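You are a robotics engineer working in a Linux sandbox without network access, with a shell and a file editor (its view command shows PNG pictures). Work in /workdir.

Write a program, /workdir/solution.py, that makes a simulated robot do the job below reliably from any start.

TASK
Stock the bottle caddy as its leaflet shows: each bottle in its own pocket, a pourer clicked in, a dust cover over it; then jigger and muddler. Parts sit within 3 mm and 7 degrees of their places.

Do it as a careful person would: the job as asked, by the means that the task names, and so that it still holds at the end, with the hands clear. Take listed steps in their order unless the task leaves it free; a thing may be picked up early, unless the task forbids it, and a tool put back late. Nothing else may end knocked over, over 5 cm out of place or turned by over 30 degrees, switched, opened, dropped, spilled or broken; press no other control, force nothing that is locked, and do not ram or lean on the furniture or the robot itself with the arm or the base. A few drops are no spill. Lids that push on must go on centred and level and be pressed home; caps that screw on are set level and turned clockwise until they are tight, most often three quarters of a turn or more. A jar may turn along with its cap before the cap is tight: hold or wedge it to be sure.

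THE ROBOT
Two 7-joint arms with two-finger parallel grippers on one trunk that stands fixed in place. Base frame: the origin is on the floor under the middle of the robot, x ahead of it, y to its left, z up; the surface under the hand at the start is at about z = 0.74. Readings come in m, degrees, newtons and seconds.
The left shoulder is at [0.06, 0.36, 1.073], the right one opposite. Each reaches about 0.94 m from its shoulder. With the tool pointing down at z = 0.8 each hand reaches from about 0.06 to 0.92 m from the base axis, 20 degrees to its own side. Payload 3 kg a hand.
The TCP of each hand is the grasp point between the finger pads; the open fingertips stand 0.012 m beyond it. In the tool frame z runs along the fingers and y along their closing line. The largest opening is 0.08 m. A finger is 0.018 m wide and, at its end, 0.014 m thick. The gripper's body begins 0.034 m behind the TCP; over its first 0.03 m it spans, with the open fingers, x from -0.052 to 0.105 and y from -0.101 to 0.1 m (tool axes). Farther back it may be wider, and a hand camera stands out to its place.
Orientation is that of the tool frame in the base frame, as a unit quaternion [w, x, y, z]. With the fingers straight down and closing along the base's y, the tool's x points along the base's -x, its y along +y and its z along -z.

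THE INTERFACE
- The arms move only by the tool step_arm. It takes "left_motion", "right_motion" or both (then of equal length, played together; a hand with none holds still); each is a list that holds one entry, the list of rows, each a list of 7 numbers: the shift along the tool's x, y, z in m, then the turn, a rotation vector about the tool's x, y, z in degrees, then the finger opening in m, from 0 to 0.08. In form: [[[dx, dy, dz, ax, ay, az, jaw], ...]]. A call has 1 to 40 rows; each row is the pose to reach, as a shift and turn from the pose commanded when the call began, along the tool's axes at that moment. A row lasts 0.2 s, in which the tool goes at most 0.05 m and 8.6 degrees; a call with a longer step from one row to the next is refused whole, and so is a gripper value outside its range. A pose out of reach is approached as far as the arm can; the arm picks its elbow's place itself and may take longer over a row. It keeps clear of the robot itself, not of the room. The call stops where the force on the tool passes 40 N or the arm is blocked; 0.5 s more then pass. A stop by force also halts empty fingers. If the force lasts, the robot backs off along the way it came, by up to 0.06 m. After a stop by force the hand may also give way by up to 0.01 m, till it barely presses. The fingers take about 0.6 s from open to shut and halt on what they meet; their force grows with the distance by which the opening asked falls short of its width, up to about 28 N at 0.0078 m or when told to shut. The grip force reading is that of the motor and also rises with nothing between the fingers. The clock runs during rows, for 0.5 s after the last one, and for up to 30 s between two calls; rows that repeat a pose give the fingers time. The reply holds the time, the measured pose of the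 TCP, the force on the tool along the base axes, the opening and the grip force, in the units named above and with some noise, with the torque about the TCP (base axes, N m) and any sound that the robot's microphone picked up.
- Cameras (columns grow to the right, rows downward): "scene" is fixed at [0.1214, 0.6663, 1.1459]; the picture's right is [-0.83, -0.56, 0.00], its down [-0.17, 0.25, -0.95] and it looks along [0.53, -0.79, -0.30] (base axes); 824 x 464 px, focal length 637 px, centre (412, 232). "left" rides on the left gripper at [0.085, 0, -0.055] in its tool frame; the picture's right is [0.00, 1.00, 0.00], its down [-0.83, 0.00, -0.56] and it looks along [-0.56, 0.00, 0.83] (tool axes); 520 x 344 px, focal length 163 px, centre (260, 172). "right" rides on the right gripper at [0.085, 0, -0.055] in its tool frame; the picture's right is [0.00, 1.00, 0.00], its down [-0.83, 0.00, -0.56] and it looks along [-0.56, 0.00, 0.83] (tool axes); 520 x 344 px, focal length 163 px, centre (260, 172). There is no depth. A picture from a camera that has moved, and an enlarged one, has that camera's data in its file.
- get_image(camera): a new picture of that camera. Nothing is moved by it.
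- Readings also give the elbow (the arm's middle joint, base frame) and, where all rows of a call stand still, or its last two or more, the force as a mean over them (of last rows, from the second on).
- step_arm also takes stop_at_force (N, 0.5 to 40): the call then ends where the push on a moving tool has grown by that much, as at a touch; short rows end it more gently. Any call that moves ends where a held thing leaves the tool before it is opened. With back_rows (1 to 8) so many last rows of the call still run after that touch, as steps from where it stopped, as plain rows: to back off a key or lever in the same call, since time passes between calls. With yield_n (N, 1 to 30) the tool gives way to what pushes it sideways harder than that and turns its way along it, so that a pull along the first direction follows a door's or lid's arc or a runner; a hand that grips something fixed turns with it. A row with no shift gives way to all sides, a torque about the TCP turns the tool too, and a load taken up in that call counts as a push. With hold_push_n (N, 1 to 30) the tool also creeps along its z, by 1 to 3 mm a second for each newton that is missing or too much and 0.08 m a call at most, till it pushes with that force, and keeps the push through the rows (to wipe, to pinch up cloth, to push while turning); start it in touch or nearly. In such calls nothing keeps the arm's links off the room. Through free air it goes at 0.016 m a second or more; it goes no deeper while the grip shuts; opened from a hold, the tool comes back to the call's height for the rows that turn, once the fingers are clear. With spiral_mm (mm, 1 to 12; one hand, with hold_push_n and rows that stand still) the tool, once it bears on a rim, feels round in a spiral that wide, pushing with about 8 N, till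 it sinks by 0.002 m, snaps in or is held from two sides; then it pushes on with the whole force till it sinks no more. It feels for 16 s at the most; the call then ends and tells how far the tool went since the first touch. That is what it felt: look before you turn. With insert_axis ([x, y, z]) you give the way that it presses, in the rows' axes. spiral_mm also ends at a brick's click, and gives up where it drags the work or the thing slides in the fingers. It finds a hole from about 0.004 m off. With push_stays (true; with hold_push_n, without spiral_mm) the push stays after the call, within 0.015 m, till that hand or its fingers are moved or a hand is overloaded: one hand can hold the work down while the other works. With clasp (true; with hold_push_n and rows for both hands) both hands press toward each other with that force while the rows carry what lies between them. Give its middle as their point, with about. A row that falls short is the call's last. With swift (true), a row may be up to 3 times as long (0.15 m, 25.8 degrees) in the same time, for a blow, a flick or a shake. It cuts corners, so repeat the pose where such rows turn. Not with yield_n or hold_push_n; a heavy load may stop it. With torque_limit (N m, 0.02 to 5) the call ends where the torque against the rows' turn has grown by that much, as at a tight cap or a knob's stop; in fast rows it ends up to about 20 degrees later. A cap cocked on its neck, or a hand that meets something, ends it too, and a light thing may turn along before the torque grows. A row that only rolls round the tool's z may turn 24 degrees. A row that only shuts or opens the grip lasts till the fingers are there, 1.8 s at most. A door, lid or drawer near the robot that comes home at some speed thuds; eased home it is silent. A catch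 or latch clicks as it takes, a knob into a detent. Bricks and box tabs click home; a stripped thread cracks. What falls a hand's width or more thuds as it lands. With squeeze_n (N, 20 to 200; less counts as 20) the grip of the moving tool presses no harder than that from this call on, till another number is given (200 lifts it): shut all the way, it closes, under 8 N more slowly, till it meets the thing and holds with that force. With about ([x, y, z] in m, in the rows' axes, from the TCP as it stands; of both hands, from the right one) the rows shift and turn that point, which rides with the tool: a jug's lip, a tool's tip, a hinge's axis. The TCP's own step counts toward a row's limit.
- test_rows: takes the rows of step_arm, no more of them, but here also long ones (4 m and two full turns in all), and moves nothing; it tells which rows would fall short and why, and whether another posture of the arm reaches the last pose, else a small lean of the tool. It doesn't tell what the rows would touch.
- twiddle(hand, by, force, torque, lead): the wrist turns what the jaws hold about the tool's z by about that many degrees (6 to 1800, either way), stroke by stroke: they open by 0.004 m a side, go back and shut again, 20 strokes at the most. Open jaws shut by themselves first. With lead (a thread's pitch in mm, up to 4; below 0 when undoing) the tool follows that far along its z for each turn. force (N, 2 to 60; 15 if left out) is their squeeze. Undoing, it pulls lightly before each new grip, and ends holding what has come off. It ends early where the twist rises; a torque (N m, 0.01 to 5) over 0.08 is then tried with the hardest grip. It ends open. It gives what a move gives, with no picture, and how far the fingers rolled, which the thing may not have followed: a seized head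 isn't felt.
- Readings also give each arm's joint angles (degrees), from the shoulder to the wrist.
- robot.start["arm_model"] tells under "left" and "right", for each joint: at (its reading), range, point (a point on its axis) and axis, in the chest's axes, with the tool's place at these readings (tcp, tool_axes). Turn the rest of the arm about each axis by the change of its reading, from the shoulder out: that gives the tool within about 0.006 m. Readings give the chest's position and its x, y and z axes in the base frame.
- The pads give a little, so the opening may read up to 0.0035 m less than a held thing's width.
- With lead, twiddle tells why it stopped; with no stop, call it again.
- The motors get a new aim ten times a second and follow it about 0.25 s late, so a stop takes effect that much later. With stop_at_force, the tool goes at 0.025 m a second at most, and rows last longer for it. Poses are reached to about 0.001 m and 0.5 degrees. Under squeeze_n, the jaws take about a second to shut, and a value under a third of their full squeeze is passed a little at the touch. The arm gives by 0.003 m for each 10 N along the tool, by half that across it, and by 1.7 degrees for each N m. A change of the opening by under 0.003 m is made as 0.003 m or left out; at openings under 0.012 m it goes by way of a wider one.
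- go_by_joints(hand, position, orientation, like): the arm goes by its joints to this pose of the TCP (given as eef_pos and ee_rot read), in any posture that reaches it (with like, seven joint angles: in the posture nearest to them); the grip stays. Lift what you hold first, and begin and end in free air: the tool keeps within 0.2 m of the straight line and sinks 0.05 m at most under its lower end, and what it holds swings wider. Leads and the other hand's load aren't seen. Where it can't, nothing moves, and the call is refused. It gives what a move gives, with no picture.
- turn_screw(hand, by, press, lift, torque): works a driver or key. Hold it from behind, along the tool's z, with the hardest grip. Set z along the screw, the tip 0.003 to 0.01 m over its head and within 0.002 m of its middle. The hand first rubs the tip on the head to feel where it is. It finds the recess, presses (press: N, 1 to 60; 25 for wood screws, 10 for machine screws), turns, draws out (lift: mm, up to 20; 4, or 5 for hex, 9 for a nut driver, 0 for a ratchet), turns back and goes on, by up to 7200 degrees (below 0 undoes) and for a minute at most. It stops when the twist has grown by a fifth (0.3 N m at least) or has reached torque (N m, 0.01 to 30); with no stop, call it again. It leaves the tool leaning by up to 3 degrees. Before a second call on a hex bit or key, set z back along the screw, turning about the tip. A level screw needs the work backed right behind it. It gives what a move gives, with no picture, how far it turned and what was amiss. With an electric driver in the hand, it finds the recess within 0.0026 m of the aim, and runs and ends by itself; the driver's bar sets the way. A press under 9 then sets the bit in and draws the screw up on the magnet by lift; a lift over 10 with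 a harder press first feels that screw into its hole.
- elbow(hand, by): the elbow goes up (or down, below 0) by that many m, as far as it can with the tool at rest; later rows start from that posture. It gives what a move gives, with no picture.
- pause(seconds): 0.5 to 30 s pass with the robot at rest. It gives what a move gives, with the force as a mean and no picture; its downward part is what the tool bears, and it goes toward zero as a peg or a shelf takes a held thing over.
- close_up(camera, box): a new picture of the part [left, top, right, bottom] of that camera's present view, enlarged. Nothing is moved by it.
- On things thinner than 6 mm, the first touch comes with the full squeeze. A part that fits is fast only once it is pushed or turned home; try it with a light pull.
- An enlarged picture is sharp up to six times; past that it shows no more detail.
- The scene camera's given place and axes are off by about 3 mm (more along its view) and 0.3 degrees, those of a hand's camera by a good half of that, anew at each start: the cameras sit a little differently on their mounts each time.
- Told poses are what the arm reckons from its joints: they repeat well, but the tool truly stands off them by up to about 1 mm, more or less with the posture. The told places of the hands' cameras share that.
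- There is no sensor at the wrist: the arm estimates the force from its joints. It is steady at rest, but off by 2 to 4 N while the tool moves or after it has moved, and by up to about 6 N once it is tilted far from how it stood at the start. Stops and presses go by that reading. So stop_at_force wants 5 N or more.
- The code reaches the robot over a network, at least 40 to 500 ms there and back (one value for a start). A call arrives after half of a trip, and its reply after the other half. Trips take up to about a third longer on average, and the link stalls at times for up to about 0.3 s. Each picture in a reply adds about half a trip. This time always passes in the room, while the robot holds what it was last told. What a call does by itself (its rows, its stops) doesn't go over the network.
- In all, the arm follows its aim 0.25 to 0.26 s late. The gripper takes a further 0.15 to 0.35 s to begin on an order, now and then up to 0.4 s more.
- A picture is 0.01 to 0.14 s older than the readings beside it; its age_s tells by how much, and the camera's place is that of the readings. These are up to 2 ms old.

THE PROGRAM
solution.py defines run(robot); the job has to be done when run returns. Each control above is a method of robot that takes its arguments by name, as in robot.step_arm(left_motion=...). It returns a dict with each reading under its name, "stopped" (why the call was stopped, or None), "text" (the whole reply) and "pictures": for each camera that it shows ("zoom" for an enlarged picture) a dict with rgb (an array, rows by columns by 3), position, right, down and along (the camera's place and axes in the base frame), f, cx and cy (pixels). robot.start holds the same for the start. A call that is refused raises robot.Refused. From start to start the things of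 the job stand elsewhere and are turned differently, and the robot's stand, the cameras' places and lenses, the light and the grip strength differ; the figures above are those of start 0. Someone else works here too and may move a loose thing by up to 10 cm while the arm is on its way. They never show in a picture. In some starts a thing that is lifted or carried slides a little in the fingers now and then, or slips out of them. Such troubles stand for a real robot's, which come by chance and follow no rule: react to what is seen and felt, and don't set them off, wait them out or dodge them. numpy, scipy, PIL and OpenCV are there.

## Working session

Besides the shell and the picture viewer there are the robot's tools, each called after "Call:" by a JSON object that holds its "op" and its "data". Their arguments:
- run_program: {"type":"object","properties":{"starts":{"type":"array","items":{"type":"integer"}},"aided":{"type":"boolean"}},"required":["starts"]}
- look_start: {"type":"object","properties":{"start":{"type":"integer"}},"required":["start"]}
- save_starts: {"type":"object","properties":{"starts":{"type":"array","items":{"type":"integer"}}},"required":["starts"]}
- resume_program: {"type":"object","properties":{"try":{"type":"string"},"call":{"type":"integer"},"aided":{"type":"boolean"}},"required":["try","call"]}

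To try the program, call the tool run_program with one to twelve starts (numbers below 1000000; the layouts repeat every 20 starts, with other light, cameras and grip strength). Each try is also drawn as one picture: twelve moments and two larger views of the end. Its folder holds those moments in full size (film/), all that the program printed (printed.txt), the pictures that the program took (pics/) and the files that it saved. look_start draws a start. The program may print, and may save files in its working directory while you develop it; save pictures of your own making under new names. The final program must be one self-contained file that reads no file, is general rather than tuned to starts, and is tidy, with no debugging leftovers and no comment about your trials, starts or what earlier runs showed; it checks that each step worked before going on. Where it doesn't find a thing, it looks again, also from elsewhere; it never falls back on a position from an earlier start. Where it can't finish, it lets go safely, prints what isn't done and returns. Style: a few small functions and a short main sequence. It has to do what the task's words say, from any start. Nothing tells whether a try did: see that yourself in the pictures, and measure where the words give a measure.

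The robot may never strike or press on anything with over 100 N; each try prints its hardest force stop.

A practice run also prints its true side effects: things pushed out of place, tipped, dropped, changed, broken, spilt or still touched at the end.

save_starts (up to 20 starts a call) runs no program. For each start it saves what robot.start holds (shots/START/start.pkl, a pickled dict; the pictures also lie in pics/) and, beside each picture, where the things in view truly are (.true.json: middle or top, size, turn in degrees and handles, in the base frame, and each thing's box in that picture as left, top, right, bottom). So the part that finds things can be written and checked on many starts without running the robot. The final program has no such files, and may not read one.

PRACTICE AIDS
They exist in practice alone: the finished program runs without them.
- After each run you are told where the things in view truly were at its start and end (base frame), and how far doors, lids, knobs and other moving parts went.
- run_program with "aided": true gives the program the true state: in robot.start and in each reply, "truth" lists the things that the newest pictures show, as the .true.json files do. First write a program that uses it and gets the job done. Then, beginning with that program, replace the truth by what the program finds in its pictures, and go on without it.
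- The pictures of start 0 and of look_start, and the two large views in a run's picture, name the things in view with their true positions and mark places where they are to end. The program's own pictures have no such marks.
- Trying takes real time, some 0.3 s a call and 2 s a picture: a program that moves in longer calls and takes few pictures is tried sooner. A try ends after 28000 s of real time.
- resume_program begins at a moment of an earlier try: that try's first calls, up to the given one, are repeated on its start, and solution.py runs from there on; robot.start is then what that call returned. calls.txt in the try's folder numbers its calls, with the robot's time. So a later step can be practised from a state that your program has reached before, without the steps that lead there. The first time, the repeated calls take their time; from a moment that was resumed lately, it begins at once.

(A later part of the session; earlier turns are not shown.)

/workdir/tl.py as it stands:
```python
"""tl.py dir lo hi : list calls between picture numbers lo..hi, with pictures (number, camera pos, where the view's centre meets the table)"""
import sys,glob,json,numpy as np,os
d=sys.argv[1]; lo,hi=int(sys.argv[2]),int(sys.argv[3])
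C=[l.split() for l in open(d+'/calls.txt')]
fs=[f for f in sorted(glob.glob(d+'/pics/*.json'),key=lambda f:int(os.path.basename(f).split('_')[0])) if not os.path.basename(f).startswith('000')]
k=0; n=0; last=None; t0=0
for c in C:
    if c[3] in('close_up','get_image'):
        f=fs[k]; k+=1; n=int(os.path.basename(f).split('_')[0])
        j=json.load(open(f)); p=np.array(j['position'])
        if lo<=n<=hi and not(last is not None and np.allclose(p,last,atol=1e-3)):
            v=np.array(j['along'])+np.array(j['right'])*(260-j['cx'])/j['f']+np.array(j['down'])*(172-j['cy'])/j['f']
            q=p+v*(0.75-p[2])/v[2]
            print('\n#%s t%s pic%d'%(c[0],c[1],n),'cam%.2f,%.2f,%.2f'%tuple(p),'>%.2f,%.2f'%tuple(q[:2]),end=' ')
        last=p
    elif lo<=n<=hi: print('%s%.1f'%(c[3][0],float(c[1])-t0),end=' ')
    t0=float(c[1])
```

Call:
{"op": "run_program", "data": {"starts": [408,409,410,411,412,413]}}

```text
start 408: the program ran to its end; ended at 2041 s after 1120 calls; force stops 0; side effects: none; picture: runs/051_start408/film.png
truly, at the start (base frame, m): bottle caddy middle [0.803, -0.162, 0.765], turned -89.0 degrees; white rum bottle middle [0.968, 0.2, 0.82], turned -168.0 degrees; dust cover middle [0.67, -0.026, 0.77], turned 104.0 degrees; cacao liqueur bottle middle [0.709, 0.193, 0.82], turned -52.0 degrees; dust cover middle [0.639, -0.392, 0.77], turned -2.0 degrees; banana liqueur bottle middle [0.661, -0.138, 0.82], turned 10.0 degrees; dust cover middle [0.656, -0.511, 0.77], turned 76.0 degrees; blue curacao bottle middle [0.726, 0.054, 0.82], turned -152.0 degrees; dust cover middle [0.932, -0.444, 0.77], turned -141.0 degrees; brass jigger middle [0.607, 0.111, 0.777], turned -164.0 degrees; beech muddler middle [0.825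, -0.41, 0.817], turned -97.0 degrees; pourer middle [0.625, -0.228, 0.752], turned 92.0 degrees; pourer middle [0.657, -0.483, 0.752], turned -95.0 degrees; pourer middle [0.836, -0.366, 0.762], turned -149.0 degrees; pourer middle [0.808, -0.513, 0.752], turned 66.0 degrees; cream charger middle [0.66, 0.28, 0.782], turned -90.0 degrees
truly, at the end (base frame, m): bottle caddy middle [0.803, -0.162, 0.765], turned -89.0 degrees; white rum bottle middle [0.839, -0.051, 0.836], turned 84.0 degrees; dust cover middle [0.839, -0.05, 0.946], turned 119.0 degrees; cacao liqueur bottle middle [0.84, -0.125, 0.836], turned -112.0 degrees; dust cover middle [0.843, -0.199, 0.946], turned 57.0 degrees; banana liqueur bottle middle [0.842, -0.199, 0.836], turned 11.0 degrees; dust cover middle [0.841, -0.125, 0.946], turned -150.0 degrees; blue curacao bottle middle [0.842, -0.273, 0.836], turned -91.0 degrees; dust cover middle [0.842, -0.273, 0.946], turned -126.0 degrees; brass jigger middle [0.758, -0.089, 0.793], turned -166.0 degrees; beech muddler middle [0.759, -0.237, 0.824], turned -67.0 degrees; pourer middle [0.839, -0.051, 0.931], turned -90.0 degrees; pourer middle [0.84, -0.125, 0.931], turned -89.0 degrees; pourer middle [0.842, -0.199, 0.931], turned -89.0 degrees

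start 409: the program ran to its end; ended at 3165 s after 1982 calls; force stops 0; side effects: bc jigger on the floor; picture: runs/051_start409/film.png
truly, at the start (base frame, m): bottle caddy middle [0.641, -0.209, 0.765], turned -88.0 degrees; white rum bottle middle [0.529, 0.119, 0.82], turned -129.0 degrees; dust cover middle [0.506, -0.522, 0.77], turned -114.0 degrees; cacao liqueur bottle middle [0.631, 0.142, 0.82], turned 89.0 degrees; dust cover middle [0.516, -0.258, 0.77], turned -7.0 degrees; banana liqueur bottle middle [0.712, 0.148, 0.82], turned 85.0 degrees; dust cover middle [0.565, -0.569, 0.77], turned -162.0 degrees; blue curacao bottle middle [0.634, 0.04, 0.82], turned 10.0 degrees; dust cover middle [0.516, -0.194, 0.77], turned 161.0 degrees; brass jigger middle [0.436, -0.283, 0.777], turned -60.0 degrees; beech muddler middle [0.695, -0.465, 0.817], turned -90.0 degrees; pourer middle [0.48, -0.383, 0.752], turned 54.0 degrees; pourer middle [0.531, -0.396, 0.752], turned 95.0 degrees; pourer middle [0.42, -0.411, 0.752], turned 65.0 degrees; pourer middle [0.715, -0.572, 0.752], turned 121.0 degrees; pourer drying block middle [0.635, -0.465, 0.76], turned -90.0 degrees
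truly, at the end (base frame, m): bottle caddy middle [0.641, -0.209, 0.765], turned -88.0 degrees; white rum bottle middle [0.675, -0.097, 0.836], turned -126.0 degrees; dust cover middle [0.676, -0.096, 0.946], turned 26.0 degrees; cacao liqueur bottle middle [0.679, -0.171, 0.836], turned 105.0 degrees; dust cover middle [0.678, -0.172, 0.946], turned -22.0 degrees; banana liqueur bottle middle [0.681, -0.245, 0.836], turned -178.0 degrees; dust cover middle [0.683, -0.319, 0.946], turned -87.0 degrees; blue curacao bottle middle [0.683, -0.319, 0.836], turned 13.0 degrees; dust cover middle [0.681, -0.245, 0.946], turned -79.0 degrees; brass jigger middle [0.601, -0.458, 0.019], turned 118.0 degrees; beech muddler middle [0.695, -0.465, 0.817], turned -90.0 degrees; red nozzle middle [0.49, 0.46, 0.751], turned -90.0 degrees
Stopped: no jigger is to be seen. Not done: jigger, muddler.

start 410: the program ran to its end; ended at 2027 s after 973 calls; force stops 0; side effects: none; picture: runs/051_start410/film.png
truly, at the start (base frame, m): bottle caddy middle [0.692, -0.16, 0.765], turned -90.0 degrees; white rum bottle middle [0.567, 0.042, 0.82], turned 46.0 degrees; dust cover middle [0.479, -0.283, 0.77], turned 92.0 degrees; cacao liqueur bottle middle [0.71, 0.053, 0.82], turned 70.0 degrees; dust cover middle [0.529, -0.459, 0.77], turned 116.0 degrees; banana liqueur bottle middle [0.566, -0.187, 0.82], turned -20.0 degrees; dust cover middle [0.539, -0.088, 0.77], turned 72.0 degrees; blue curacao bottle middle [0.695, 0.168, 0.82], turned 77.0 degrees; dust cover middle [0.652, -0.53, 0.77], turned 151.0 degrees; brass jigger middle [0.572, 0.131, 0.777], turned -68.0 degrees; beech muddler middle [0.744, -0.407, 0.817], turned -78.0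 degrees; pourer middle [0.473, -0.522, 0.752], turned 94.0 degrees; pourer middle [0.541, -0.35, 0.752], turned -58.0 degrees; pourer middle [0.738, -0.498, 0.752], turned 143.0 degrees; pourer middle [0.58, -0.277, 0.752], turned 1.0 degrees; cream charger middle [0.56, 0.28, 0.782], turned -90.0 degrees
truly, at the end (base frame, m): bottle caddy middle [0.692, -0.16, 0.765], turned -90.0 degrees; white rum bottle middle [0.731, -0.048, 0.836], turned 46.0 degrees; dust cover middle [0.73, -0.197, 0.946], turned -43.0 degrees; cacao liqueur bottle middle [0.731, -0.123, 0.836], turned 70.0 degrees; dust cover middle [0.73, -0.123, 0.946], turned -79.0 degrees; banana liqueur bottle middle [0.729, -0.198, 0.836], turned -21.0 degrees; dust cover middle [0.731, -0.049, 0.946], turned -146.0 degrees; blue curacao bottle middle [0.731, -0.271, 0.836], turned 91.0 degrees; dust cover middle [0.731, -0.27, 0.946], turned -74.0 degrees; brass jigger middle [0.646, -0.086, 0.793], turned -68.0 degrees; beech muddler middle [0.647, -0.235, 0.824], turned -108.0 degrees; pourer middle [0.731, -0.048, 0.931], turned -90.0 degrees; pourer middle [0.731, -0.271, 0.931], turned -90.0 degrees

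start 411: the program ran to its end; ended at 1720 s after 855 calls; force stops 0; side effects: none; picture: runs/051_start411/film.png
truly, at the start (base frame, m): bottle caddy middle [0.527, -0.103, 0.765], turned -85.0 degrees; white rum bottle middle [0.404, 0.216, 0.82], turned -67.0 degrees; dust cover middle [0.412, 0.132, 0.77], turned 172.0 degrees; cacao liqueur bottle middle [0.496, 0.182, 0.82], turned -63.0 degrees; dust cover middle [0.645, -0.368, 0.77], turned 38.0 degrees; banana liqueur bottle middle [0.587, 0.135, 0.82], turned -179.0 degrees; dust cover middle [0.352, -0.134, 0.77], turned 37.0 degrees; blue curacao bottle middle [0.495, 0.104, 0.82], turned -74.0 degrees; dust cover middle [0.528, -0.465, 0.77], turned 53.0 degrees; brass jigger middle [0.388, 0.024, 0.777], turned 147.0 degrees; beech muddler middle [0.578, -0.362, 0.817], turned -86.0 degrees; pourer middle [0.323, -0.037, 0.752], turned 121.0 degrees; pourer middle [0.326, -0.313, 0.752], turned 77.0 degrees; pourer middle [0.396, -0.397, 0.752], turned 31.0 degrees; pourer middle [0.343, -0.438, 0.752], turned 101.0 degrees; pourer drying block middle [0.518, -0.366, 0.76], turned -86.0 degrees
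truly, at the end (base frame, m): bottle caddy middle [0.527, -0.103, 0.765], turned -85.0 degrees; white rum bottle middle [0.556, 0.011, 0.836], turned -63.0 degrees; dust cover middle [0.563, -0.063, 0.946], turned -173.0 degrees; cacao liqueur bottle middle [0.562, -0.063, 0.836], turned 1.0 degrees; dust cover middle [0.574, -0.211, 0.946], turned 53.0 degrees; banana liqueur bottle middle [0.568, -0.137, 0.836], turned -130.0 degrees; dust cover middle [0.557, 0.012, 0.946], turned 51.0 degrees; blue curacao bottle middle [0.574, -0.211, 0.836], turned -71.0 degrees; dust cover middle [0.567, -0.137, 0.946], turned 83.0 degrees; brass jigger middle [0.475, -0.032, 0.793], turned 22.0 degrees; beech muddler middle [0.488, -0.181, 0.824], turned -81.0 degrees; pourer middle [0.562, -0.063, 0.931], turned -83.0 degrees; pourer middle [0.556, 0.011, 0.931], turned -84.0 degrees; charger sleeve middle [0.4, 0.42, 0.77], turned -90.0 degrees; white nozzle middle [0.39, 0.495, 0.751], turned -90.0 degrees; red nozzle middle [0.39, 0.56, 0.751], turned -90.0 degrees

start 412: the program ran to its end; ended at 1473 s after 806 calls; force stops 0; side effects: none; picture: runs/051_start412/film.png
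truly, at the start (base frame, m): bottle caddy middle [0.599, -0.074, 0.765], turned -91.0 degrees; white rum bottle middle [0.701, 0.237, 0.82], turned 82.0 degrees; dust cover middle [0.439, -0.374, 0.77], turned 72.0 degrees; cacao liqueur bottle middle [0.482, 0.115, 0.82], turned 180.0 degrees; dust cover middle [0.716, -0.146, 0.77], turned 88.0 degrees; banana liqueur bottle middle [0.535, 0.241, 0.82], turned -32.0 degrees; dust cover middle [0.526, -0.462, 0.77], turned -102.0 degrees; blue curacao bottle middle [0.669, 0.149, 0.82], turned -163.0 degrees; dust cover middle [0.461, -0.153, 0.77], turned -133.0 degrees; brass jigger middle [0.456, 0.019, 0.777], turned 63.0 degrees; beech muddler middle [0.688, -0.348, 0.817], turned -86.0 degrees; pourer middle [0.674, -0.469, 0.752], turned -75.0 degrees; pourer middle [0.657, -0.266, 0.75], turned 138.0 degrees; pourer middle [0.592, -0.448, 0.752], turned 92.0 degrees; pourer middle [0.521, -0.31, 0.752], turned 66.0 degrees; pourer drying block middle [0.628, -0.352, 0.76], turned -86.0 degrees
truly, at the end (base frame, m): bottle caddy middle [0.599, -0.074, 0.765], turned -91.0 degrees; white rum bottle middle [0.639, 0.037, 0.836], turned -40.0 degrees; dust cover middle [0.637, -0.186, 0.946], turned 28.0 degrees; cacao liqueur bottle middle [0.637, -0.037, 0.836], turned 180.0 degrees; dust cover middle [0.637, -0.037, 0.946], turned 30.0 degrees; banana liqueur bottle middle [0.638, -0.111, 0.836], turned 13.0 degrees; dust cover middle [0.638, -0.111, 0.946], turned 19.0 degrees; blue curacao bottle middle [0.637, -0.185, 0.836], turned -102.0 degrees; dust cover middle [0.639, 0.037, 0.946], turned -164.0 degrees; brass jigger middle [0.555, 0.002, 0.793], turned 68.0 degrees; beech muddler middle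 [0.554, -0.146, 0.824], turned -87.0 degrees; pourer middle [0.639, 0.037, 0.931], turned -91.0 degrees; pourer middle [0.638, -0.111, 0.931], turned -90.0 degrees; pourer middle [0.637, -0.185, 0.931], turned -89.0 degrees; pourer middle [0.637, -0.037, 0.931], turned -90.0 degrees; charger sleeve middle [0.5, 0.42, 0.77], turned -90.0 degrees

start 413: the program ran to its end; ended at 3826 s after 1751 calls; force stops 0; side effects: bc pourer on the floor; picture: runs/051_start413/film.png
truly, at the start (base frame, m): bottle caddy middle [0.683, -0.108, 0.765], turned -91.0 degrees; white rum bottle middle [0.617, 0.175, 0.82], turned 14.0 degrees; dust cover middle [0.563, -0.184, 0.77], turned 177.0 degrees; cacao liqueur bottle middle [0.53, 0.18, 0.82], turned -92.0 degrees; dust cover middle [0.542, -0.03, 0.77], turned -179.0 degrees; banana liqueur bottle middle [0.819, 0.201, 0.82], turned -37.0 degrees; dust cover middle [0.537, -0.424, 0.77], turned -144.0 degrees; blue curacao bottle middle [0.534, -0.109, 0.82], turned 22.0 degrees; dust cover middle [0.626, -0.484, 0.77], turned -54.0 degrees; brass jigger middle [0.538, 0.054, 0.777], turned -29.0 degrees; beech muddler middle [0.748, -0.346, 0.817], turned -90.0 degrees; pourer middle [0.462, -0.244, 0.752], turned -49.0 degrees; pourer middle [0.602, -0.294, 0.754], turned -135.0 degrees; pourer middle [0.782, -0.428, 0.75], turned -28.0 degrees; pourer middle [0.463, -0.411, 0.752], turned 88.0 degrees; cream charger middle [0.56, 0.33, 0.782], turned -90.0 degrees
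truly, at the end (base frame, m): bottle caddy middle [0.683, -0.108, 0.765], turned -91.0 degrees; white rum bottle middle [0.724, 0.002, 0.836], turned -107.0 degrees; dust cover middle [0.563, -0.184, 0.77], turned 177.0 degrees; cacao liqueur bottle middle [0.722, -0.073, 0.836], turned -93.0 degrees; dust cover middle [0.542, -0.03, 0.77], turned -179.0 degrees; banana liqueur bottle middle [0.721, -0.146, 0.836], turned -83.0 degrees; dust cover middle [0.537, -0.424, 0.77], turned -144.0 degrees; blue curacao bottle middle [0.718, -0.221, 0.836], turned 21.0 degrees; dust cover middle [0.626, -0.484, 0.77], turned -54.0 degrees; brass jigger middle [0.538, 0.054, 0.777], turned -29.0 degrees; beech muddler middle [0.748, -0.346, 0.817], turned -90.0 degrees; pourer middle [0.724, 0.002, 0.931], turned -91.0 degrees; pourer middle [0.722, -0.073, 0.931], turned -92.0 degrees; pourer middle [0.721, -0.146, 0.931], turned -90.0 degrees
Stopped: no pourer is to be seen. Not done: pourer for the curacao, cover for the rum, cover for the cacao, cover for the banana, cover for the curacao, jigger, muddler.
```

```bash
cd /workdir; ls runs | tail -12; cat tls.sh; cat runs/051_start409/printed.txt; cat runs/051_start413/printed.txt; wc -l src/*.py solution.py
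```

```text
048_start357
049_start340
049_start342
049_start343
049_start350
050_start403
051_start408
051_start409
051_start410
051_start411
051_start412
051_start413
python3 tl.py runs/$1 0 100000 | awk -v a=$2 -v b=$3 '{t=substr($2,2)+0; if (t>a && t<b) print}' | sed -E 's/ p[01]\.[0-9]//g; s/ s[0-9]+\.[0-9]/ s/g; s/ g[0-9]+\.[0-9]/ g/g; s/ ([sg])/\1/g; s/\.[0-9] pic/ p/; s/0\././g' | grep -v ",1\.1[01] >" | cut -c1-80
Stopped: no jigger is to be seen. Not done: jigger, muddler.
Stopped: no pourer is to be seen. Not done: pourer for the curacao, cover for the rum, cover for the cacao, cover for the banana, cover for the curacao, jigger, muddler.
    87 src/a_base.py
   208 src/b_shapes.py
   266 src/c_sight.py
   167 src/e_arm.py
   166 src/f_space.py
   289 src/g_survey.py
   207 src/h_plan.py
   170 src/i_handle.py
    77 src/j_pourer.py
   111 src/z_main.py
  1728 solution.py
  3476 total
```

```bash
cd /workdir; cat src/i_handle.py; cat src/z_main.py
```

```text
# ---------------------------------------------------------------- taking a thing and putting it down

HOVER, STEP = 0.045, 0.06
ENTRIES = {**dict.fromkeys(BOTTLES, 0.032), "pourer": 0.011, "cover": 0.052, "jigger": 0.008, "muddler": 0.034}
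SLIPS = [  # how a load may move in the fingers (mm across and along its axis, degrees), and how readily that is believed
    ([0], [0], [0], 1), ([0], range(-36, 3), [0], 0.95), (range(-8, 9), range(-24, 3), [0], 0.91),
    (range(-8, 9, 2), range(-24, 3, 2), range(-30, 31, 3), 0.75),
]


def spot(arm, thing, step):
    """Looks at a thing before and after a step up or down, corrects its pose and tells whether it is still there."""
    points = surroundings(thing.cloud(), 0.015)
    first = arm.look(points)
    arm.lower(above(arm.aim, step))
    last = arm.look(points)
    return locate(thing, [first, last]) and likeness(thing.shape, thing.pose, [last]) > ALIKE * 0.75


def see_load(arm):
    """Measures how the load sits between the fingers, where it may have slid or swivelled."""
    shape, cloud = arm.load.shape, apply(arm.pose @ arm.hold, arm.load.shape.cloud())
    views, axis, fits = [arm.look(surroundings(np.r_[cloud, cloud - 0.025 * Z]))], arm.hold[:3, 2], []
    sight = inv(arm.hold) @ turn(Y, angle(arm.lens.told[:3, 3], X) - 90)  # pictures tell least along its z
    for across, along, swivels, trust in SLIPS:
        slides = grid(across, along, 0).reshape(-1, 1, 3) @ [np.cross(Y, axis), axis, Y] / 1000
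        poses = likeliest(shape, arm.pose @ shift(slides) @ turn(Y, swivels) @ arm.hold, views)
        value, pose = best_fit(shape, poses, views, freedom(sight, (1.5, 0.7, 0.4), (0, np.ptp(swivels) / 30, 0)))
        fits.append((value * trust, pose))
    value, pose = max(fits, key=lambda match: match[0])
    note("load", arm, value, pose)
    if value < ALIKE * 0.75:
        raise Trouble(f"the {arm.load.kind} is not to be seen in the fingers")
    arm.hold = inv(arm.pose) @ pose
    if angle(pose[:3, 2], Z) > 12:
        raise Trouble(f"the {arm.load.kind} hangs askew")


def see_caddy(bench, arm):
    """Corrects the pose of the caddy and its stock as this arm sees it."""
    caddy = bench.one("caddy")
    view = arm.look(np.concatenate([thing.cloud() for thing in bench.things if thing.stocked or thing is caddy]))
    value, pose = best_fit(caddy.shape, [caddy.pose], [view], freedom(np.eye(4), (1.5, 1.5, 0), (0, 0, 0.5)))
    note("recaddy", caddy, value, pose)
    if value > ALIKE * 0.75:
        bench.move(caddy, pose)
    elif arm.sees(caddy.pose[:3, 3], arm.pose):
        raise Trouble("the caddy is not where it was")


def close_on(arm, pose, grip, gently):
    """Lowers the open fingers from above a pose, shuts them and tells whether they hold; if not, they leave again."""
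    arm.move(above(pose, arm.aim[2, 3] - pose[2, 3]), speed=0.05)
    if all(arm.lower(pose @ shift(depth * Z)) < 0.004 + grip.sink / 2 for depth in np.unique([0, grip.dive])):
        arm.move(above(arm.aim, -grip.sink), jaw=0, rest=2, squeeze_n=20 if gently else 200)
        note("closed", arm.width, grip.width)
        if EMPTY < arm.width < grip.width + 0.005:
            return True
    let_go(arm, grip)
    return False


def let_go(arm, grip):
    """Stops pressing, opens the fingers and lifts them clear."""
    arm.move(arm.pose, jaw=grip.jaw, rest=2)
    arm.load = None
    arm.move(above(arm.aim, HOVER), speed=0.05)


def draw_in(bench, arm):
    """Takes the load away from the table's edges before it goes up high, as far as it gets without nearing anything."""
    space, options = bench.space(arm, arm.load), []
    steps = np.linspace(0, np.maximum(bench.one("table").pose[:3, 3] + (0.2, 0.12, 0) - arm.aim[:3, 3], 0), 16)
    for (top, posture), _ in climbs(bench, arm, arm.aim, arm.joints, arm.aim[2, 3] + np.arange(0, 0.13, 0.02)):
        rise, poses = top[2, 3] - arm.aim[2, 3], shift(steps) @ top
        joints, reached = arm.solve(poses, posture)
        nearer = np.diff(space.intrusions(arm.body(joints)), axis=0).max(1) > 0
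        free = np.cumprod(reached & arm.solve(above(poses, 0.2 - rise), joints)[1] & np.r_[True, ~nearer]).sum()
        options += [(length(steps[k]) - rise / 2, [(poses[0], joints[0]), (poses[k], joints[k])]) for k in range(free)]
    _, route = max([(0.02, []), *options], key=lambda option: option[0])
    note("draw in", *[(1000 * (pose - arm.aim)[:3, 3]).round() for pose, _ in route[1:]])
    follow(arm, route)


def take(bench, way):
    """Takes a thing as planned, and tells whether it was there."""
    arm, thing = way.arm, way.thing
    bench.tried.append(thing.pose @ way.grasp)
    arm.move(jaw=way.grip.jaw)
    travel(bench, arm, above(thing.pose @ way.grasp, HOVER + STEP), way.joints)
    if not spot(arm, thing, -STEP):
        return False
    if not close_on(arm, thing.pose @ way.grasp, way.grip, thing.kind in ("cover", "jigger")):
        raise Trouble(f"the fingers did not get hold of the {thing.kind}")
    arm.load, arm.hold, arm.way = thing, inv(way.grasp @ shift(way.grip.dive * Z)), way
    if not arm.move(above(arm.aim, HOVER), speed=0.05, rest=2):
        raise Trouble(f"the {thing.kind} does not come along")
    draw_in(bench, arm)
    return True


def placing(bench, arm, goal):
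    """The tool's pose and the joint angles with which the load comes to a goal, if it can."""
    grasps = np.array([inv(arm.hold), arm.way.grasp])
    costs, grasps, joints, _ = best_placings(arm, bench.space(arm, arm.load), goal, grasps, arm.way.grip.jaw)
    return next(((goal @ grasps[k], joints[k]) for k in np.flatnonzero(np.isfinite(costs))), None)


def carry(bench, arm, goal, height):
    """Brings the load to some height above a goal, and gives the tool's pose at the goal."""
    stop = placing(bench, arm, goal)
    if stop is None:
        raise Trouble(f"no way to put down the {arm.load.kind}")
    travel(bench, arm, above(stop[0], height), stop[1])
    return stop[0]


def put_in(bench, arm, place):
    """Lowers the load into its seat, whose pose a function tells, and lets go; tells whether it went in."""
    entry = ENTRIES[arm.load.kind]
    carry(bench, arm, place(), entry + 0.04)
    for aside in 0.002 * np.array([0 * X, 0 * X, -X, X, -Y, Y]):
        see_load(arm)
        see_caddy(bench, arm)
        pose = shift(aside) @ nearest_spin(place(), arm.pose @ arm.hold) @ inv(arm.hold)
        arm.move(above(pose, max(arm.aim[2, 3] - pose[2, 3], entry + 0.008)), speed=0.05)
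        gap = arm.lower(above(pose, -0.001))
        if gap < 0.0055:
            bench.things.remove(arm.load)
            let_go(arm, arm.way.grip)
            return True
        arm.move(above(arm.aim, entry + 0.015), speed=0.05)
        if gap > 0.045:  # a cover's shut end has met the spout
            break
    return False


def set_down(bench, arm, goal):
    """Lowers the load to the table till it touches, lets go, and sees where it comes to rest."""
    thing = arm.load
    arm.lower(above(carry(bench, arm, goal, HOVER), -0.001))
    thing.haunts.append(thing.pose[:3, 3])
    thing.pose, thing.shape = goal, SHAPES[thing.kind]
    let_go(arm, arm.way.grip)
    arm.wait(0.5 if thing.stands() else 4)
    if not spot(arm, thing, STEP):
        seek(bench, thing)


def put_back(bench, arm):
    """Puts the load back where it stood, or else at a free place: a lying thing might roll off near an edge."""
    thing = arm.load
    goals = itertools.chain([thing.pose] if thing.stands() else [], *(stops for stops, _, _ in stopovers(bench, thing, None)))
    set_down(bench, arm, next((goal for goal in goals if placing(bench, arm, goal)), thing.pose))


def take_as_reversed(arm):
    """Notes that the ends of the load are the other way round."""
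    flip = end_over_end(arm.load.kind)
    arm.hold, arm.load.pose, arm.way = arm.hold @ flip, arm.load.pose @ flip, arm.way._replace(grasp=flip @ arm.way.grasp)


def empty_hands(bench):
    for arm in bench.arms:
        arm.wait(1)
        if arm.load and arm.width > EMPTY:
            put_back(bench, arm)
        arm.load = None


# ---------------------------------------------------------------- the job

def place_of(bench, kind, seat):
    """The pose at which a thing is let go in its seat."""
    if kind == seat:
        return bench.one("caddy").pose @ shift(np.divide(SEATS[seat], 1000))
    return above(shift(bench.one(seat).pose[:3, 3]), 0.149 if kind == "pourer" else 0.16)


def fetch(bench, kind, seat):
    """Takes a thing of a kind so that it can go to its seat, first moving whatever is in the way; gives the arm that holds it."""
    for _ in range(12):
        goal = place_of(bench, kind, seat)
        way = next_move(bench, kind, goal)
        note("plan", way, way.goal is goal)
        if not take(bench, way):
            seek(bench, way.thing)
        elif way.goal is goal:
            return way.arm
        else:
            set_down(bench, way.arm, way.goal)
    raise Trouble(f"the way to the {kind} does not come free")


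def sits(thing, views):
    """Whether the pictures show a thing within a few mm of its pose, which they then correct."""
    value, pose = best_fit(thing.shape, [thing.pose], views, freedom(np.eye(4), (2, 2, 1), (0.5, 0.5, 0)))
    note("spot", thing, value, pose)
    if value < ALIKE or length(thing.cloud() - apply(pose, thing.shape.cloud())).max() > 0.004:
        return False
    thing.pose = shift(*pose[:2, 3], thing.pose[2, 3])
    return True


def confirm(bench, arm, kind, seat):
    """Checks by eye that a thing is in its seat (a pourer once it is clicked in), and counts it as stocked."""
    if kind == "pourer":
        return click_in(bench, bench.one(seat))
    thing, caddy = Thing(kind, place_of(bench, kind, seat), stocked=True), bench.one("caddy")
    points = surroundings(thing.cloud())
    bench.things.append(thing)
    try:
        seen = arm and sits(thing, [arm.look(points)]) or sits(thing, two_views(bench, [points], points[:, 2].max() + 0.06))
    finally:
        bench.things.remove(thing)
    if seen:
        bench.things.append(thing)
        caddy.shape = caddy.shape.holding(thing.shape, (inv(caddy.pose) @ thing.pose)[:3, 3])
    return seen


def stock(bench, kind, seat):
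    """One step of the job. A thing may be in its seat already if one was lowered there or is missing from the table."""
    if ((kind, seat) in bench.delivered or missing(bench, kind)) and confirm(bench, None, kind, seat):
        return
    arm = fetch(bench, kind, seat)
    went_in = put_in(bench, arm, lambda: place_of(bench, kind, seat))
    bench.delivered.append((kind, seat))
    if not went_in and kind in ("cover", "jigger"):  # after a fall these may be the wrong way up
        take_as_reversed(arm)
    if not went_in or not confirm(bench, arm, kind, seat):
        raise Trouble(f"the {kind} has not gone into its place")


def list_steps(bench):
    """The steps in the leaflet's order, as what goes where; of the bottles the nearest goes first."""
    comb(bench, STOCK)
    return [*((kind, kind) for kind in sorted(BOTTLES, key=lambda kind: bench.one(kind).pose[0, 3])),
            *itertools.product(("pourer", "cover"), BOTTLES), ("jigger", "jigger"), ("muddler", "muddler")]


def withdraw(bench):
    """Frees the hands and brings them clear."""
    for _ in range(3):
        with contextlib.suppress(Trouble, bench.robot.Refused):
            empty_hands(bench)
            for arm in bench.arms:
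                park(bench, arm)
            return
    print("Not done: bringing the hands clear.")


def persist(bench, action, *details):
    """Carries out an action; after any trouble it frees the hands, looks at everything anew and tries again."""
    patience = 12
    while True:
        try:
            if bench.in_doubt:
                empty_hands(bench)
                survey(bench)
            return action(bench, *details)
        except (Trouble, bench.robot.Refused) as trouble:
            note("trouble", trouble)
            bench.in_doubt, patience = True, patience - (4 if isinstance(trouble, Missing) else 1)
            if patience <= 0:
                raise


def run(robot):
    bench, steps = Bench(robot), []
    try:
        steps = persist(bench, list_steps)
        while steps:
            persist(bench, stock, *steps[0])
            steps.pop(0)
    except (Trouble, robot.Refused) as trouble:
        rest = ", ".join(kind if kind == seat else f"{kind} for the {seat}" for kind, seat in steps)
        print(f"Stopped: {trouble}. Not done: {rest or 'the whole job'}.")
    withdraw(bench)
```

```bash
cd /workdir; cat src/f_space.py; cat src/e_arm.py
```

```text
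# ---------------------------------------------------------------- free space and travel

class Thing:
    def __init__(self, kind, pose, stocked=False):
        self.kind, self.shape, self.pose, self.stocked = kind, SHAPES[kind], pose, stocked
        self.haunts = []      # the places that it was moved away from
        self.clicked = False  # whether a pourer was heard to click into it

    def stands(self):
        return self.pose[2, 2] > 0.7

    def cloud(self):
        return apply(self.pose, self.shape.cloud())

    def middle(self):
        return apply(self.pose, [self.shape.cloud()[:, 2].max() / 2 * Z])[0]

    def solids(self):
        return [apply(self.pose, solid) for solid in self.shape.solids]


class Space:
    """Maps of the height up to which some solids fill the room, grown by several margins."""
    CELL, CORNER, SIZE, MARGINS = 0.002, np.array([-0.2, -0.9]), np.array([750, 900]), (0.002, 0.006, 0.012, 0.02)

    def __init__(self, solids):
        heights = np.zeros(self.SIZE[::-1], np.float32)
        for solid in sorted(solids, key=lambda solid: solid[:, 2].max()):
            cv2.fillConvexPoly(heights, cv2.convexHull(self.cells(solid)), solid[:, 2].max())
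        discs = [cv2.getStructuringElement(cv2.MORPH_ELLIPSE, (2 * round(margin / self.CELL) + 1,) * 2)
                 for margin in self.MARGINS]
        self.levels = np.dstack([np.maximum(cv2.dilate(heights, disc) + margin - self.MARGINS[0], TABLE)
                                 for disc, margin in zip(discs, self.MARGINS)])

    def cells(self, points):
        return np.round((points[..., :2] - self.CORNER) / self.CELL).astype(np.int32)

    def heights(self, points):
        cells = np.clip(self.cells(points), 0, self.SIZE - 1)
        return self.levels[cells[..., 1], cells[..., 0]]

    def intrusions(self, points):
        """How many of each set of points lie within each margin of something."""
        return (self.heights(points) > points[..., 2:]).sum(-2)


def crowding(close):
    return np.sqrt(close).mean(-1) / 2


def rate(arm, space, poses, jaw, rise=0.15, margin=0):
    """The cost of each tool pose, infinite where the arm can't come straight down to it, and its joint angles."""
    costs, joints, free = np.full(len(poses), np.inf), np.zeros((len(poses), 7)), np.arange(len(poses))
    for points in (hand(jaw)[::23], hand(jaw)):
        close = space.intrusions(apply(poses[free], points))
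        free, close = free[close[:, margin] == 0], close[close[:, margin] == 0]
    if len(free):
        low, reached = arm.solve(poses[free])
        high, raised = arm.solve(shift(rise * Z) @ poses[free], low)
        close = close + np.maximum(*(space.intrusions(arm.links(posture)) for posture in (low, high)))
        cost = crowding(close) + arm.strain(low) + arm.strain(high)
        costs[free], joints[free] = np.where(reached & raised & (close[:, margin] == 0), cost, np.inf), low
    return costs, joints


def off_the_walls(bench, pose):
    """A pose moved out of the room's corner until the hand is free to turn."""
    spine, (back, right) = apply(pose, np.outer((0, -0.12), Z)), bench.corner
    return shift(min(0, back - 0.14 - spine[:, 0].max()), max(0, right + 0.14 - spine[:, 1].min()), 0) @ pose


def climbs(bench, arm, pose, joints, heights):
    """For each height the stops straight above a pose and off the walls, with their joint angles.

    They go as high as the arm gets without swinging its elbow more than halfway to the wall."""
    top, elbows = (pose, joints), []
    for height in heights:
        wanted = above(pose, max(0, height - pose[2, 3]))
        poses = np.array([wanted, off_the_walls(bench, wanted)])
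        postures, reached = arm.solve(poses, top[1])
        elbows.append(arm.forward(postures)[1][0, 3, 1])
        reached &= elbows[0] - min(elbows) < max(0.003, (elbows[0] - bench.corner[1] - 0.135) / 2)
        top = (poses[0], postures[0]) if reached[0] else top
        yield top, (poses[1], postures[1]) if reached.all() else top


def between(arm, first, last, count):
    """Some stops on the straight line between two stops, as far as the arm reaches them."""
    if not count:
        return []
    joints = np.linspace(first[1], last[1], count + 2)[1:-1]
    poses = arm.forward(joints)[0]
    poses[:, :3, 3] = np.linspace(first[0][:3, 3], last[0][:3, 3], count + 2)[1:-1]
    joints, reached = arm.solve(poses, joints)
    return list(zip(poses[reached], joints[reached]))


def routes(bench, arm, pose, joints):
    """Ways to a pose, the lowest first, each with a surcharge: up and off the walls, across by the joints, and in again."""
    heights = np.arange(min(arm.aim[2, 3], pose[2, 3], 1.2), 1.25, 0.03)
    ups, downs = (list(climbs(bench, arm, *end, heights)) for end in ((arm.aim, arm.joints), (pose, joints)))
    for count, (up, down) in itertools.product((0, 1, 3), zip(ups, downs)):
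        yield 0, [*up, *between(arm, up[1], down[1], count), *down[::-1]]
    for up, down in zip(ups, downs):
        yield 0, [*up, (arm.berth, arm.rest), *down[::-1]]
    for shares in bench.random.uniform(-0.2, 1.2, (150, 7)):  # some joints go ahead of the others
        via = np.clip(up[1][1] + shares * (down[1][1] - up[1][1]), arm.low, arm.high)
        yield 20, [*up, (arm.forward(via[None])[0][0], via), *down[::-1]]


def risk(arm, space, floor, front, postures):
    """How closely a route skims things and walls, or how far it swings under a floor or takes the load past a front line.

    It is infinite if the route meets anything."""
    legs = [np.linspace(a, b, 3 + int(abs(b - a).max() / 1.5)) for a, b in zip(postures, postures[1:])]
    body, swing = arm.body(np.concatenate(legs)), slice(len(legs[0]), -len(legs[-1]))
    heights = space.heights(body)
    close, tall = heights > body[..., 2:], heights > 1.1
    if close[..., 0].sum(1).max() > close[0, :, 0].sum():
        return np.inf
    lowest, foremost = body[swing, :, 2].min(), arm.forward(np.concatenate(legs))[0][:, 0, 3].min()
    return (4 * crowding((close & ~tall).sum(1).max(0)) + crowding((close & tall).sum(1)[swing].max(0))
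            + 30 * max(0, floor - lowest) + 12 * max(0, front - foremost))


def travel(bench, arm, pose, joints):
    """Brings the tool to a pose in free air: clear of all that is known, above what may be moved, a load over the table."""
    if pose is not arm.berth:
        park(bench, bench.other(arm))
    space, least = bench.space(arm, arm.load), np.inf
    floor = 0.02 + max((thing.cloud()[:, 2].max() for thing in bench.loose() if thing is not arm.load), default=TABLE)
    front = min(bench.one("table").pose[0, 3] + 0.1, arm.aim[0, 3], pose[0, 3]) if arm.load else -1
    for surcharge, route in routes(bench, arm, pose, joints):
        if least <= surcharge + 0.3:
            break
        value = surcharge + risk(arm, space, floor, front, [posture for _, posture in route])
        if value < least - 0.3:
            least, best = value, route
    if least == np.inf:
        raise Trouble(f"no free way for the {arm.side} arm")
    follow(arm, best)
    if not arm.aims_at(pose) and arm.lower(pose) > 0.006:
        raise Trouble(f"the {arm.side} arm has met something")


def follow(arm, route):
    """Takes a route's first two and last legs straight and the others by the joints."""
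    for k, (stop, joints) in enumerate(route):
        if not (arm.swing(stop, joints) if 2 <= k < len(route) - 1 else arm.aims_at(stop) or arm.move(stop)):
            raise Trouble(f"the {arm.side} arm was stopped on its way: {arm.reply['stopped']}")


def go(bench, arm, poses):
    """Goes to the first of these poses that the arm can take, and tells whether there was one."""
    costs, joints = rate(arm, bench.space(arm, arm.load), poses, 0.08, rise=0, margin=-1)
    if np.isfinite(costs).any():
        first = np.argmax(np.isfinite(costs))
        travel(bench, arm, poses[first], joints[first])
    return np.isfinite(costs).any()


def park(bench, arm):
    if not arm.aims_at(arm.berth):
        travel(bench, arm, arm.berth, arm.rest)


# ---------------------------------------------------------------- the arms

DOWN = turn(Y, 180)
EMPTY = 0.004  # fingers that shut to less than this hold nothing


def box(low, high):
    """Points on the faces of a box (corners in mm)."""
    points = np.stack(np.meshgrid(*[np.linspace(a, b, int((b - a) / 10) + 2) for a, b in zip(low, high)]), -1).reshape(-1, 3)
    return points[((points == low) | (points == high)).any(1)] / 1000


PALM = np.r_[box((-20, -92, -47), (20, 92, -34)), box((-20, -101, -125), (20, 101, -45)), box((-34, -60, -125), (34, 60, -60)),
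             box((34, -6, -91), (72, 6, -58)), box((70, -15, -70), (100, 15, -40)), box((-52, -15, -81), (-20, 15, -45))]
FOREARM = np.array([(-0.28, 0), (-0.21, 0), (-0.15, 0.055), (0, 0.075), (0, 0)])  # along the axes of joints 5 and 6
FINGER = np.r_[box((-9, 0, -12), (9, 14, 12)), box((-10, 0, -34), (10, 22, -16))]


def hand(jaw):
    """Points on the hand, in the tool's frame."""
    return np.r_[PALM, FINGER + jaw / 2 * Y, -(FINGER + jaw / 2 * Y) * (1, 1, -1)]


class Arm:
    """One arm with its gripper and camera."""

    def __init__(self, robot, side):
        self.robot, self.side, self.camera = robot, side, Camera()
        self.read(robot.start)
        self.aim, self.jaw = self.pose, min(self.width, 0.08)
        self.load = self.hold = self.way = None  # the thing in the fingers, its pose in the tool's frame, how it was taken
        model, chest = robot.start["arm_model"][side], shift(robot.start["chest position"])
        chest[:3, :3] = np.transpose(robot.start["chest axes"])
        self.pivots, self.axes = apply(chest, model["point"]), unit(model["axis"] @ chest[:3, :3].T)
        self.home, self.home_pose = np.array(model["at"]), self.pose
        self.low, self.high = np.transpose(model["range"]) + [[10, 10, 10, 28, 10, 10, 8], [-10] * 6 + [-8]]
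        self.lens = View(robot.start["pictures"][side], self.camera)
        self.lens.told = inv(self.pose) @ self.lens.told
        self.set_berth(0.5 if side == "left" else -0.36)

    def set_berth(self, y):
        """Chooses where the arm waits while the other one works."""
        self.berth = shift(0.3, y, 1.15) @ DOWN
        self.rest = self.solve(self.berth[None])[0][0]
        self.berth_solids = [self.links(self.rest[None])[0], surroundings(apply(self.berth, hand(0.08)), 0.05)]

    def read(self, reply, still=False):
        self.reply, self.still, self.joints = reply, still, np.array(reply[self.side + "_joint angles"])
        self.width, self.force = reply[self.side + "_gripper_width"], np.array(reply[self.side + "_force"])
        self.pose = shift(reply[self.side + "_eef_pos"])
        self.pose[:3, :3] = Rotation.from_quat(np.roll(reply[self.side + "_ee_rot"], -1)).as_matrix()

    def forward(self, joints):
        """Tool poses, and a point and the direction of each joint's axis, for rows of joint angles."""
        motion, pivots, axes = np.tile(np.eye(4), (len(joints), 1, 1)), [], []
        for pivot, axis, change in zip(self.pivots, self.axes, (joints - self.home).T):
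            pivots.append(motion[:, :3, :3] @ pivot + motion[:, :3, 3])
            axes.append(motion[:, :3, :3] @ axis)
            motion = motion @ shift(pivot) @ turn(axis, change) @ shift(-pivot)
        return motion @ self.home_pose, np.stack(pivots, 1), np.stack(axes, 1)

    def links(self, joints):
        """Points on the elbow, forearm and wrist, for rows of joint angles."""
        tool, pivots, axes = self.forward(joints)
        elbow = pivots[:, 3:4] + [[0.06], [-0.06], [0]] * axes[:, 3:4]
        forearm = pivots[:, 4:5] + (FOREARM * (self.axes[0, 2], 1)) @ axes[:, 4:6]  # the left arm's axes are mirrored
        chain = np.concatenate([elbow, forearm, apply(tool, np.outer((-0.25, -0.15), Z))], 1)
        shares = np.linspace(0, 1, 4)[:, None, None, None]
        spine = np.concatenate(chain[:, :-1] * shares + chain[:, 1:] * (1 - shares), 1)
        ball = 0.06 * unit(np.array(list(itertools.product((-1, 0, 1), (-1, 0, 1), (-1, 0)))))
        return (spine[:, :, None] + ball).reshape(len(joints), spine.shape[1] * len(ball), 3)

    def body(self, joints):
        """Points on the forearm, the hand and its load (which may slide down a little), for rows of joint angles."""
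        tool, load = self.forward(joints)[0], apply(self.hold, self.load.shape.cloud()) if self.load else np.zeros((0, 3))
        return np.concatenate([self.links(joints), apply(tool, hand(self.width)), apply(tool, load) - 0.015 * Z], 1)

    def solve(self, poses, seed=None):
        """Joint angles for each pose, with the elbow up or near the seed, and whether they reach it."""
        joints = np.zeros((len(poses), 7)) + ([0, 20, 0, 100, 0, 60, -45] if seed is None else seed)
        if seed is None:
            outward = poses[:, :3, 3] - self.pivots[0]
            joints[:, 0] = np.degrees(np.arctan2(outward[:, 1], outward[:, 0])) * self.axes[0, 2]
        for count in range(30):
            tool, pivots, axes = self.forward(joints)
            error = np.c_[poses[:, :3, 3] - tool[:, :3, 3], 0.2 * Rotation.from_matrix(
                poses[:, :3, :3] @ np.swapaxes(tool[:, :3, :3], 1, 2)).as_rotvec()]
            effect = np.concatenate([np.cross(axes, tool[:, None, :3, 3] - pivots), 0.2 * axes], 2)
            tidy = -np.radians(joints) * [0, 0, 0.4, 0, 0.1, 0, 0] * (seed is None and count < 24)
            wanted, damped = error - np.einsum("nji,nj->ni", effect, tidy), np.swapaxes(effect, 1, 2) @ effect + 1e-4 * np.eye(6)
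            step = tidy + (effect @ np.linalg.solve(damped, wanted[..., None]))[..., 0]
            joints += np.degrees(step / np.maximum(1, abs(step).max(1, keepdims=True) / 0.5))
            joints[:, :6] = np.clip(joints[:, :6], self.low[:6], self.high[:6])
            if seed is None:
                joints[:, 6] = (joints[:, 6] + 225) % 360 - 225
            elif abs(step).max() < 1e-4:
                break
        return joints, (length(error) < 5e-4) & (joints[:, 6] > self.low[6]) & (joints[:, 6] < self.high[6])

    def strain(self, joints):
        """Grows from 0 as joints come near their limits."""
        return (np.clip(1 - np.minimum(joints - self.low, self.high - joints) / 25, 0, 1) ** 2).sum(-1)

    def aims_at(self, pose):
        return np.allclose(self.aim, pose, atol=1e-4)

    def arrive(self, reply, pose):
        """Takes in the reply to a move, checks that the load is still held, and tells whether nothing stopped the move."""
        self.read(reply)
        self.aim = self.pose if reply["stopped"] else pose
        if self.load and not self.jaw and (self.width < EMPTY or "left the tool" in (reply["stopped"] or "")):
            raise Trouble(f"the {self.load.kind} has slipped out of the fingers")
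        return not reply["stopped"]

    def swing(self, pose, joints):
        """Goes to a pose by the joints, in short stages, and tells whether nothing stopped it."""
        stages = np.linspace(self.joints, joints, 2 + int(abs(joints - self.joints).max() / 60))[1:]
        for stage, like in zip([*self.forward(stages)[0][:-1], pose], stages):
            quaternion = np.roll(Rotation.from_matrix(stage[:3, :3]).as_quat(), 1)
            note("swing", self, like)
            if not self.arrive(self.robot.go_by_joints(hand=self.side, position=stage[:3, 3].tolist(),
                                                       orientation=quaternion.tolist(), like=like.tolist()), stage):
                return False
        return True

    def move(self, pose=None, jaw=None, speed=0.1, rest=0, **options):
        """Goes straight to a pose and tells whether nothing stopped it."""
        pose, self.jaw = self.aim if pose is None else pose, self.jaw if jaw is None else jaw
        step = inv(self.aim) @ pose
        step = np.r_[step[:3, 3], Rotation.from_matrix(step[:3, :3]).as_rotvec(degrees=True)]
        count = int(np.clip(np.ceil(max(length(step[:3]) / speed / 0.2, length(step[3:]) / 7)), 1, 40 - rest))
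        rows = [[*(step * min(k / count, 1)).tolist(), self.jaw] for k in range(1, count + rest + 1)]
        return self.arrive(self.robot.step_arm(**{self.side + "_motion": [rows]}, **options), pose)

    def lower(self, pose):
        """Goes gently down to a pose, or till it touches, and tells how far above the pose it came to rest."""
        for _ in range(3):
            if self.move(pose, speed=0.025, rest=2, stop_at_force=10) or length(self.force) > 5:
                break
        note("lower", self, pose)
        return self.pose[2, 3] - pose[2, 3]

    def wait(self, seconds):
        self.read(self.robot.pause(seconds=seconds), still=True)

    def look(self, points=None):
        """A picture of the camera's whole view, or enlarged round some points."""
        if not self.still:
            self.wait(0.5)
        self.aim = self.pose
        if points is None:
            picture = self.robot.get_image(camera=self.side)["pictures"][self.side]
        else:
            size = np.array(self.lens.size)
            pixels = np.clip(self.lens.project(apply(inv(self.pose), points))[0], 0, size)
            half = size / 2 * np.clip(np.max((np.ptp(pixels, axis=0) + 8) / size), 1 / 6, 1)
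            middle = np.clip((pixels.min(0) + pixels.max(0)) / 2, half, size - half)
            corners = [round(value) for value in (*(middle - half), *(middle + half))]
            picture = self.robot.close_up(camera=self.side, box=corners)["pictures"]["zoom"]
        return View({**picture, "position": (self.pose @ self.lens.told)[:3, 3]}, self.camera)

    def sees(self, point, pose):
        """Whether, with the tool at a pose, a point lies in the part of the picture that the fingers leave free."""
        pixel, inside = self.lens.project(apply(inv(pose), [point])[0])
        return inside and pixel[1] < 0.6 * self.lens.size[1]
```

```bash
cd /workdir; cat tl.py; tail -3 runs/051_start409/calls.txt | cut -c1-200; tail -3 runs/051_start413/calls.txt | cut -c1-200; ls runs/051_start409; ls runs/051_start409/pics | tail -3; ls runs/051_start413/pics | tail -3; grep -n -i -E "left the|thud|slip" runs/051_start409/calls.txt | head; grep -n -i -E "left the|thud|slip" runs/051_start413/calls.txt | head
```

```text
"""tl.py dir lo hi : list calls between picture numbers lo..hi, with pictures (number, camera pos, where the view's centre meets the table)"""
import sys,glob,json,numpy as np,os
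d=sys.argv[1]; lo,hi=int(sys.argv[2]),int(sys.argv[3])
C=[l.split() for l in open(d+'/calls.txt')]
fs=[f for f in sorted(glob.glob(d+'/pics/*.json'),key=lambda f:int(os.path.basename(f).split('_')[0])) if not os.path.basename(f).startswith('000')]
k=0; n=0; last=None; t0=0
for c in C:
    if c[3] in('close_up','get_image'):
        f=fs[k]; k+=1; n=int(os.path.basename(f).split('_')[0])
        j=json.load(open(f)); p=np.array(j['position'])
        if lo<=n<=hi and not(last is not None and np.allclose(p,last,atol=1e-3)):
            v=np.array(j['along'])+np.array(j['right'])*(260-j['cx'])/j['f']+np.array(j['down'])*(172-j['cy'])/j['f']
            q=p+v*(0.75-p[2])/v[2]
            print('\n#%s t%s pic%d'%(c[0],c[1],n),'cam%.2f,%.2f,%.2f'%tuple(p),'>%.2f,%.2f'%tuple(q[:2]),end=' ')
        last=p
    elif lo<=n<=hi: print('%s%.1f'%(c[3][0],float(c[1])-t0),end=' ')
    t0=float(c[1])
1980 3159.2 s pause
1981 3162.2 s go_by_joints
1982 3165.1 s go_by_joints
1749 3820.5 s pause
1750 3823.0 s go_by_joints
1751 3825.3 s go_by_joints
calls.txt
film
film.png
pics
printed.txt
solution.py
995_zoom.png
996_zoom.json
996_zoom.png
998_zoom.png
999_zoom.json
999_zoom.png
```

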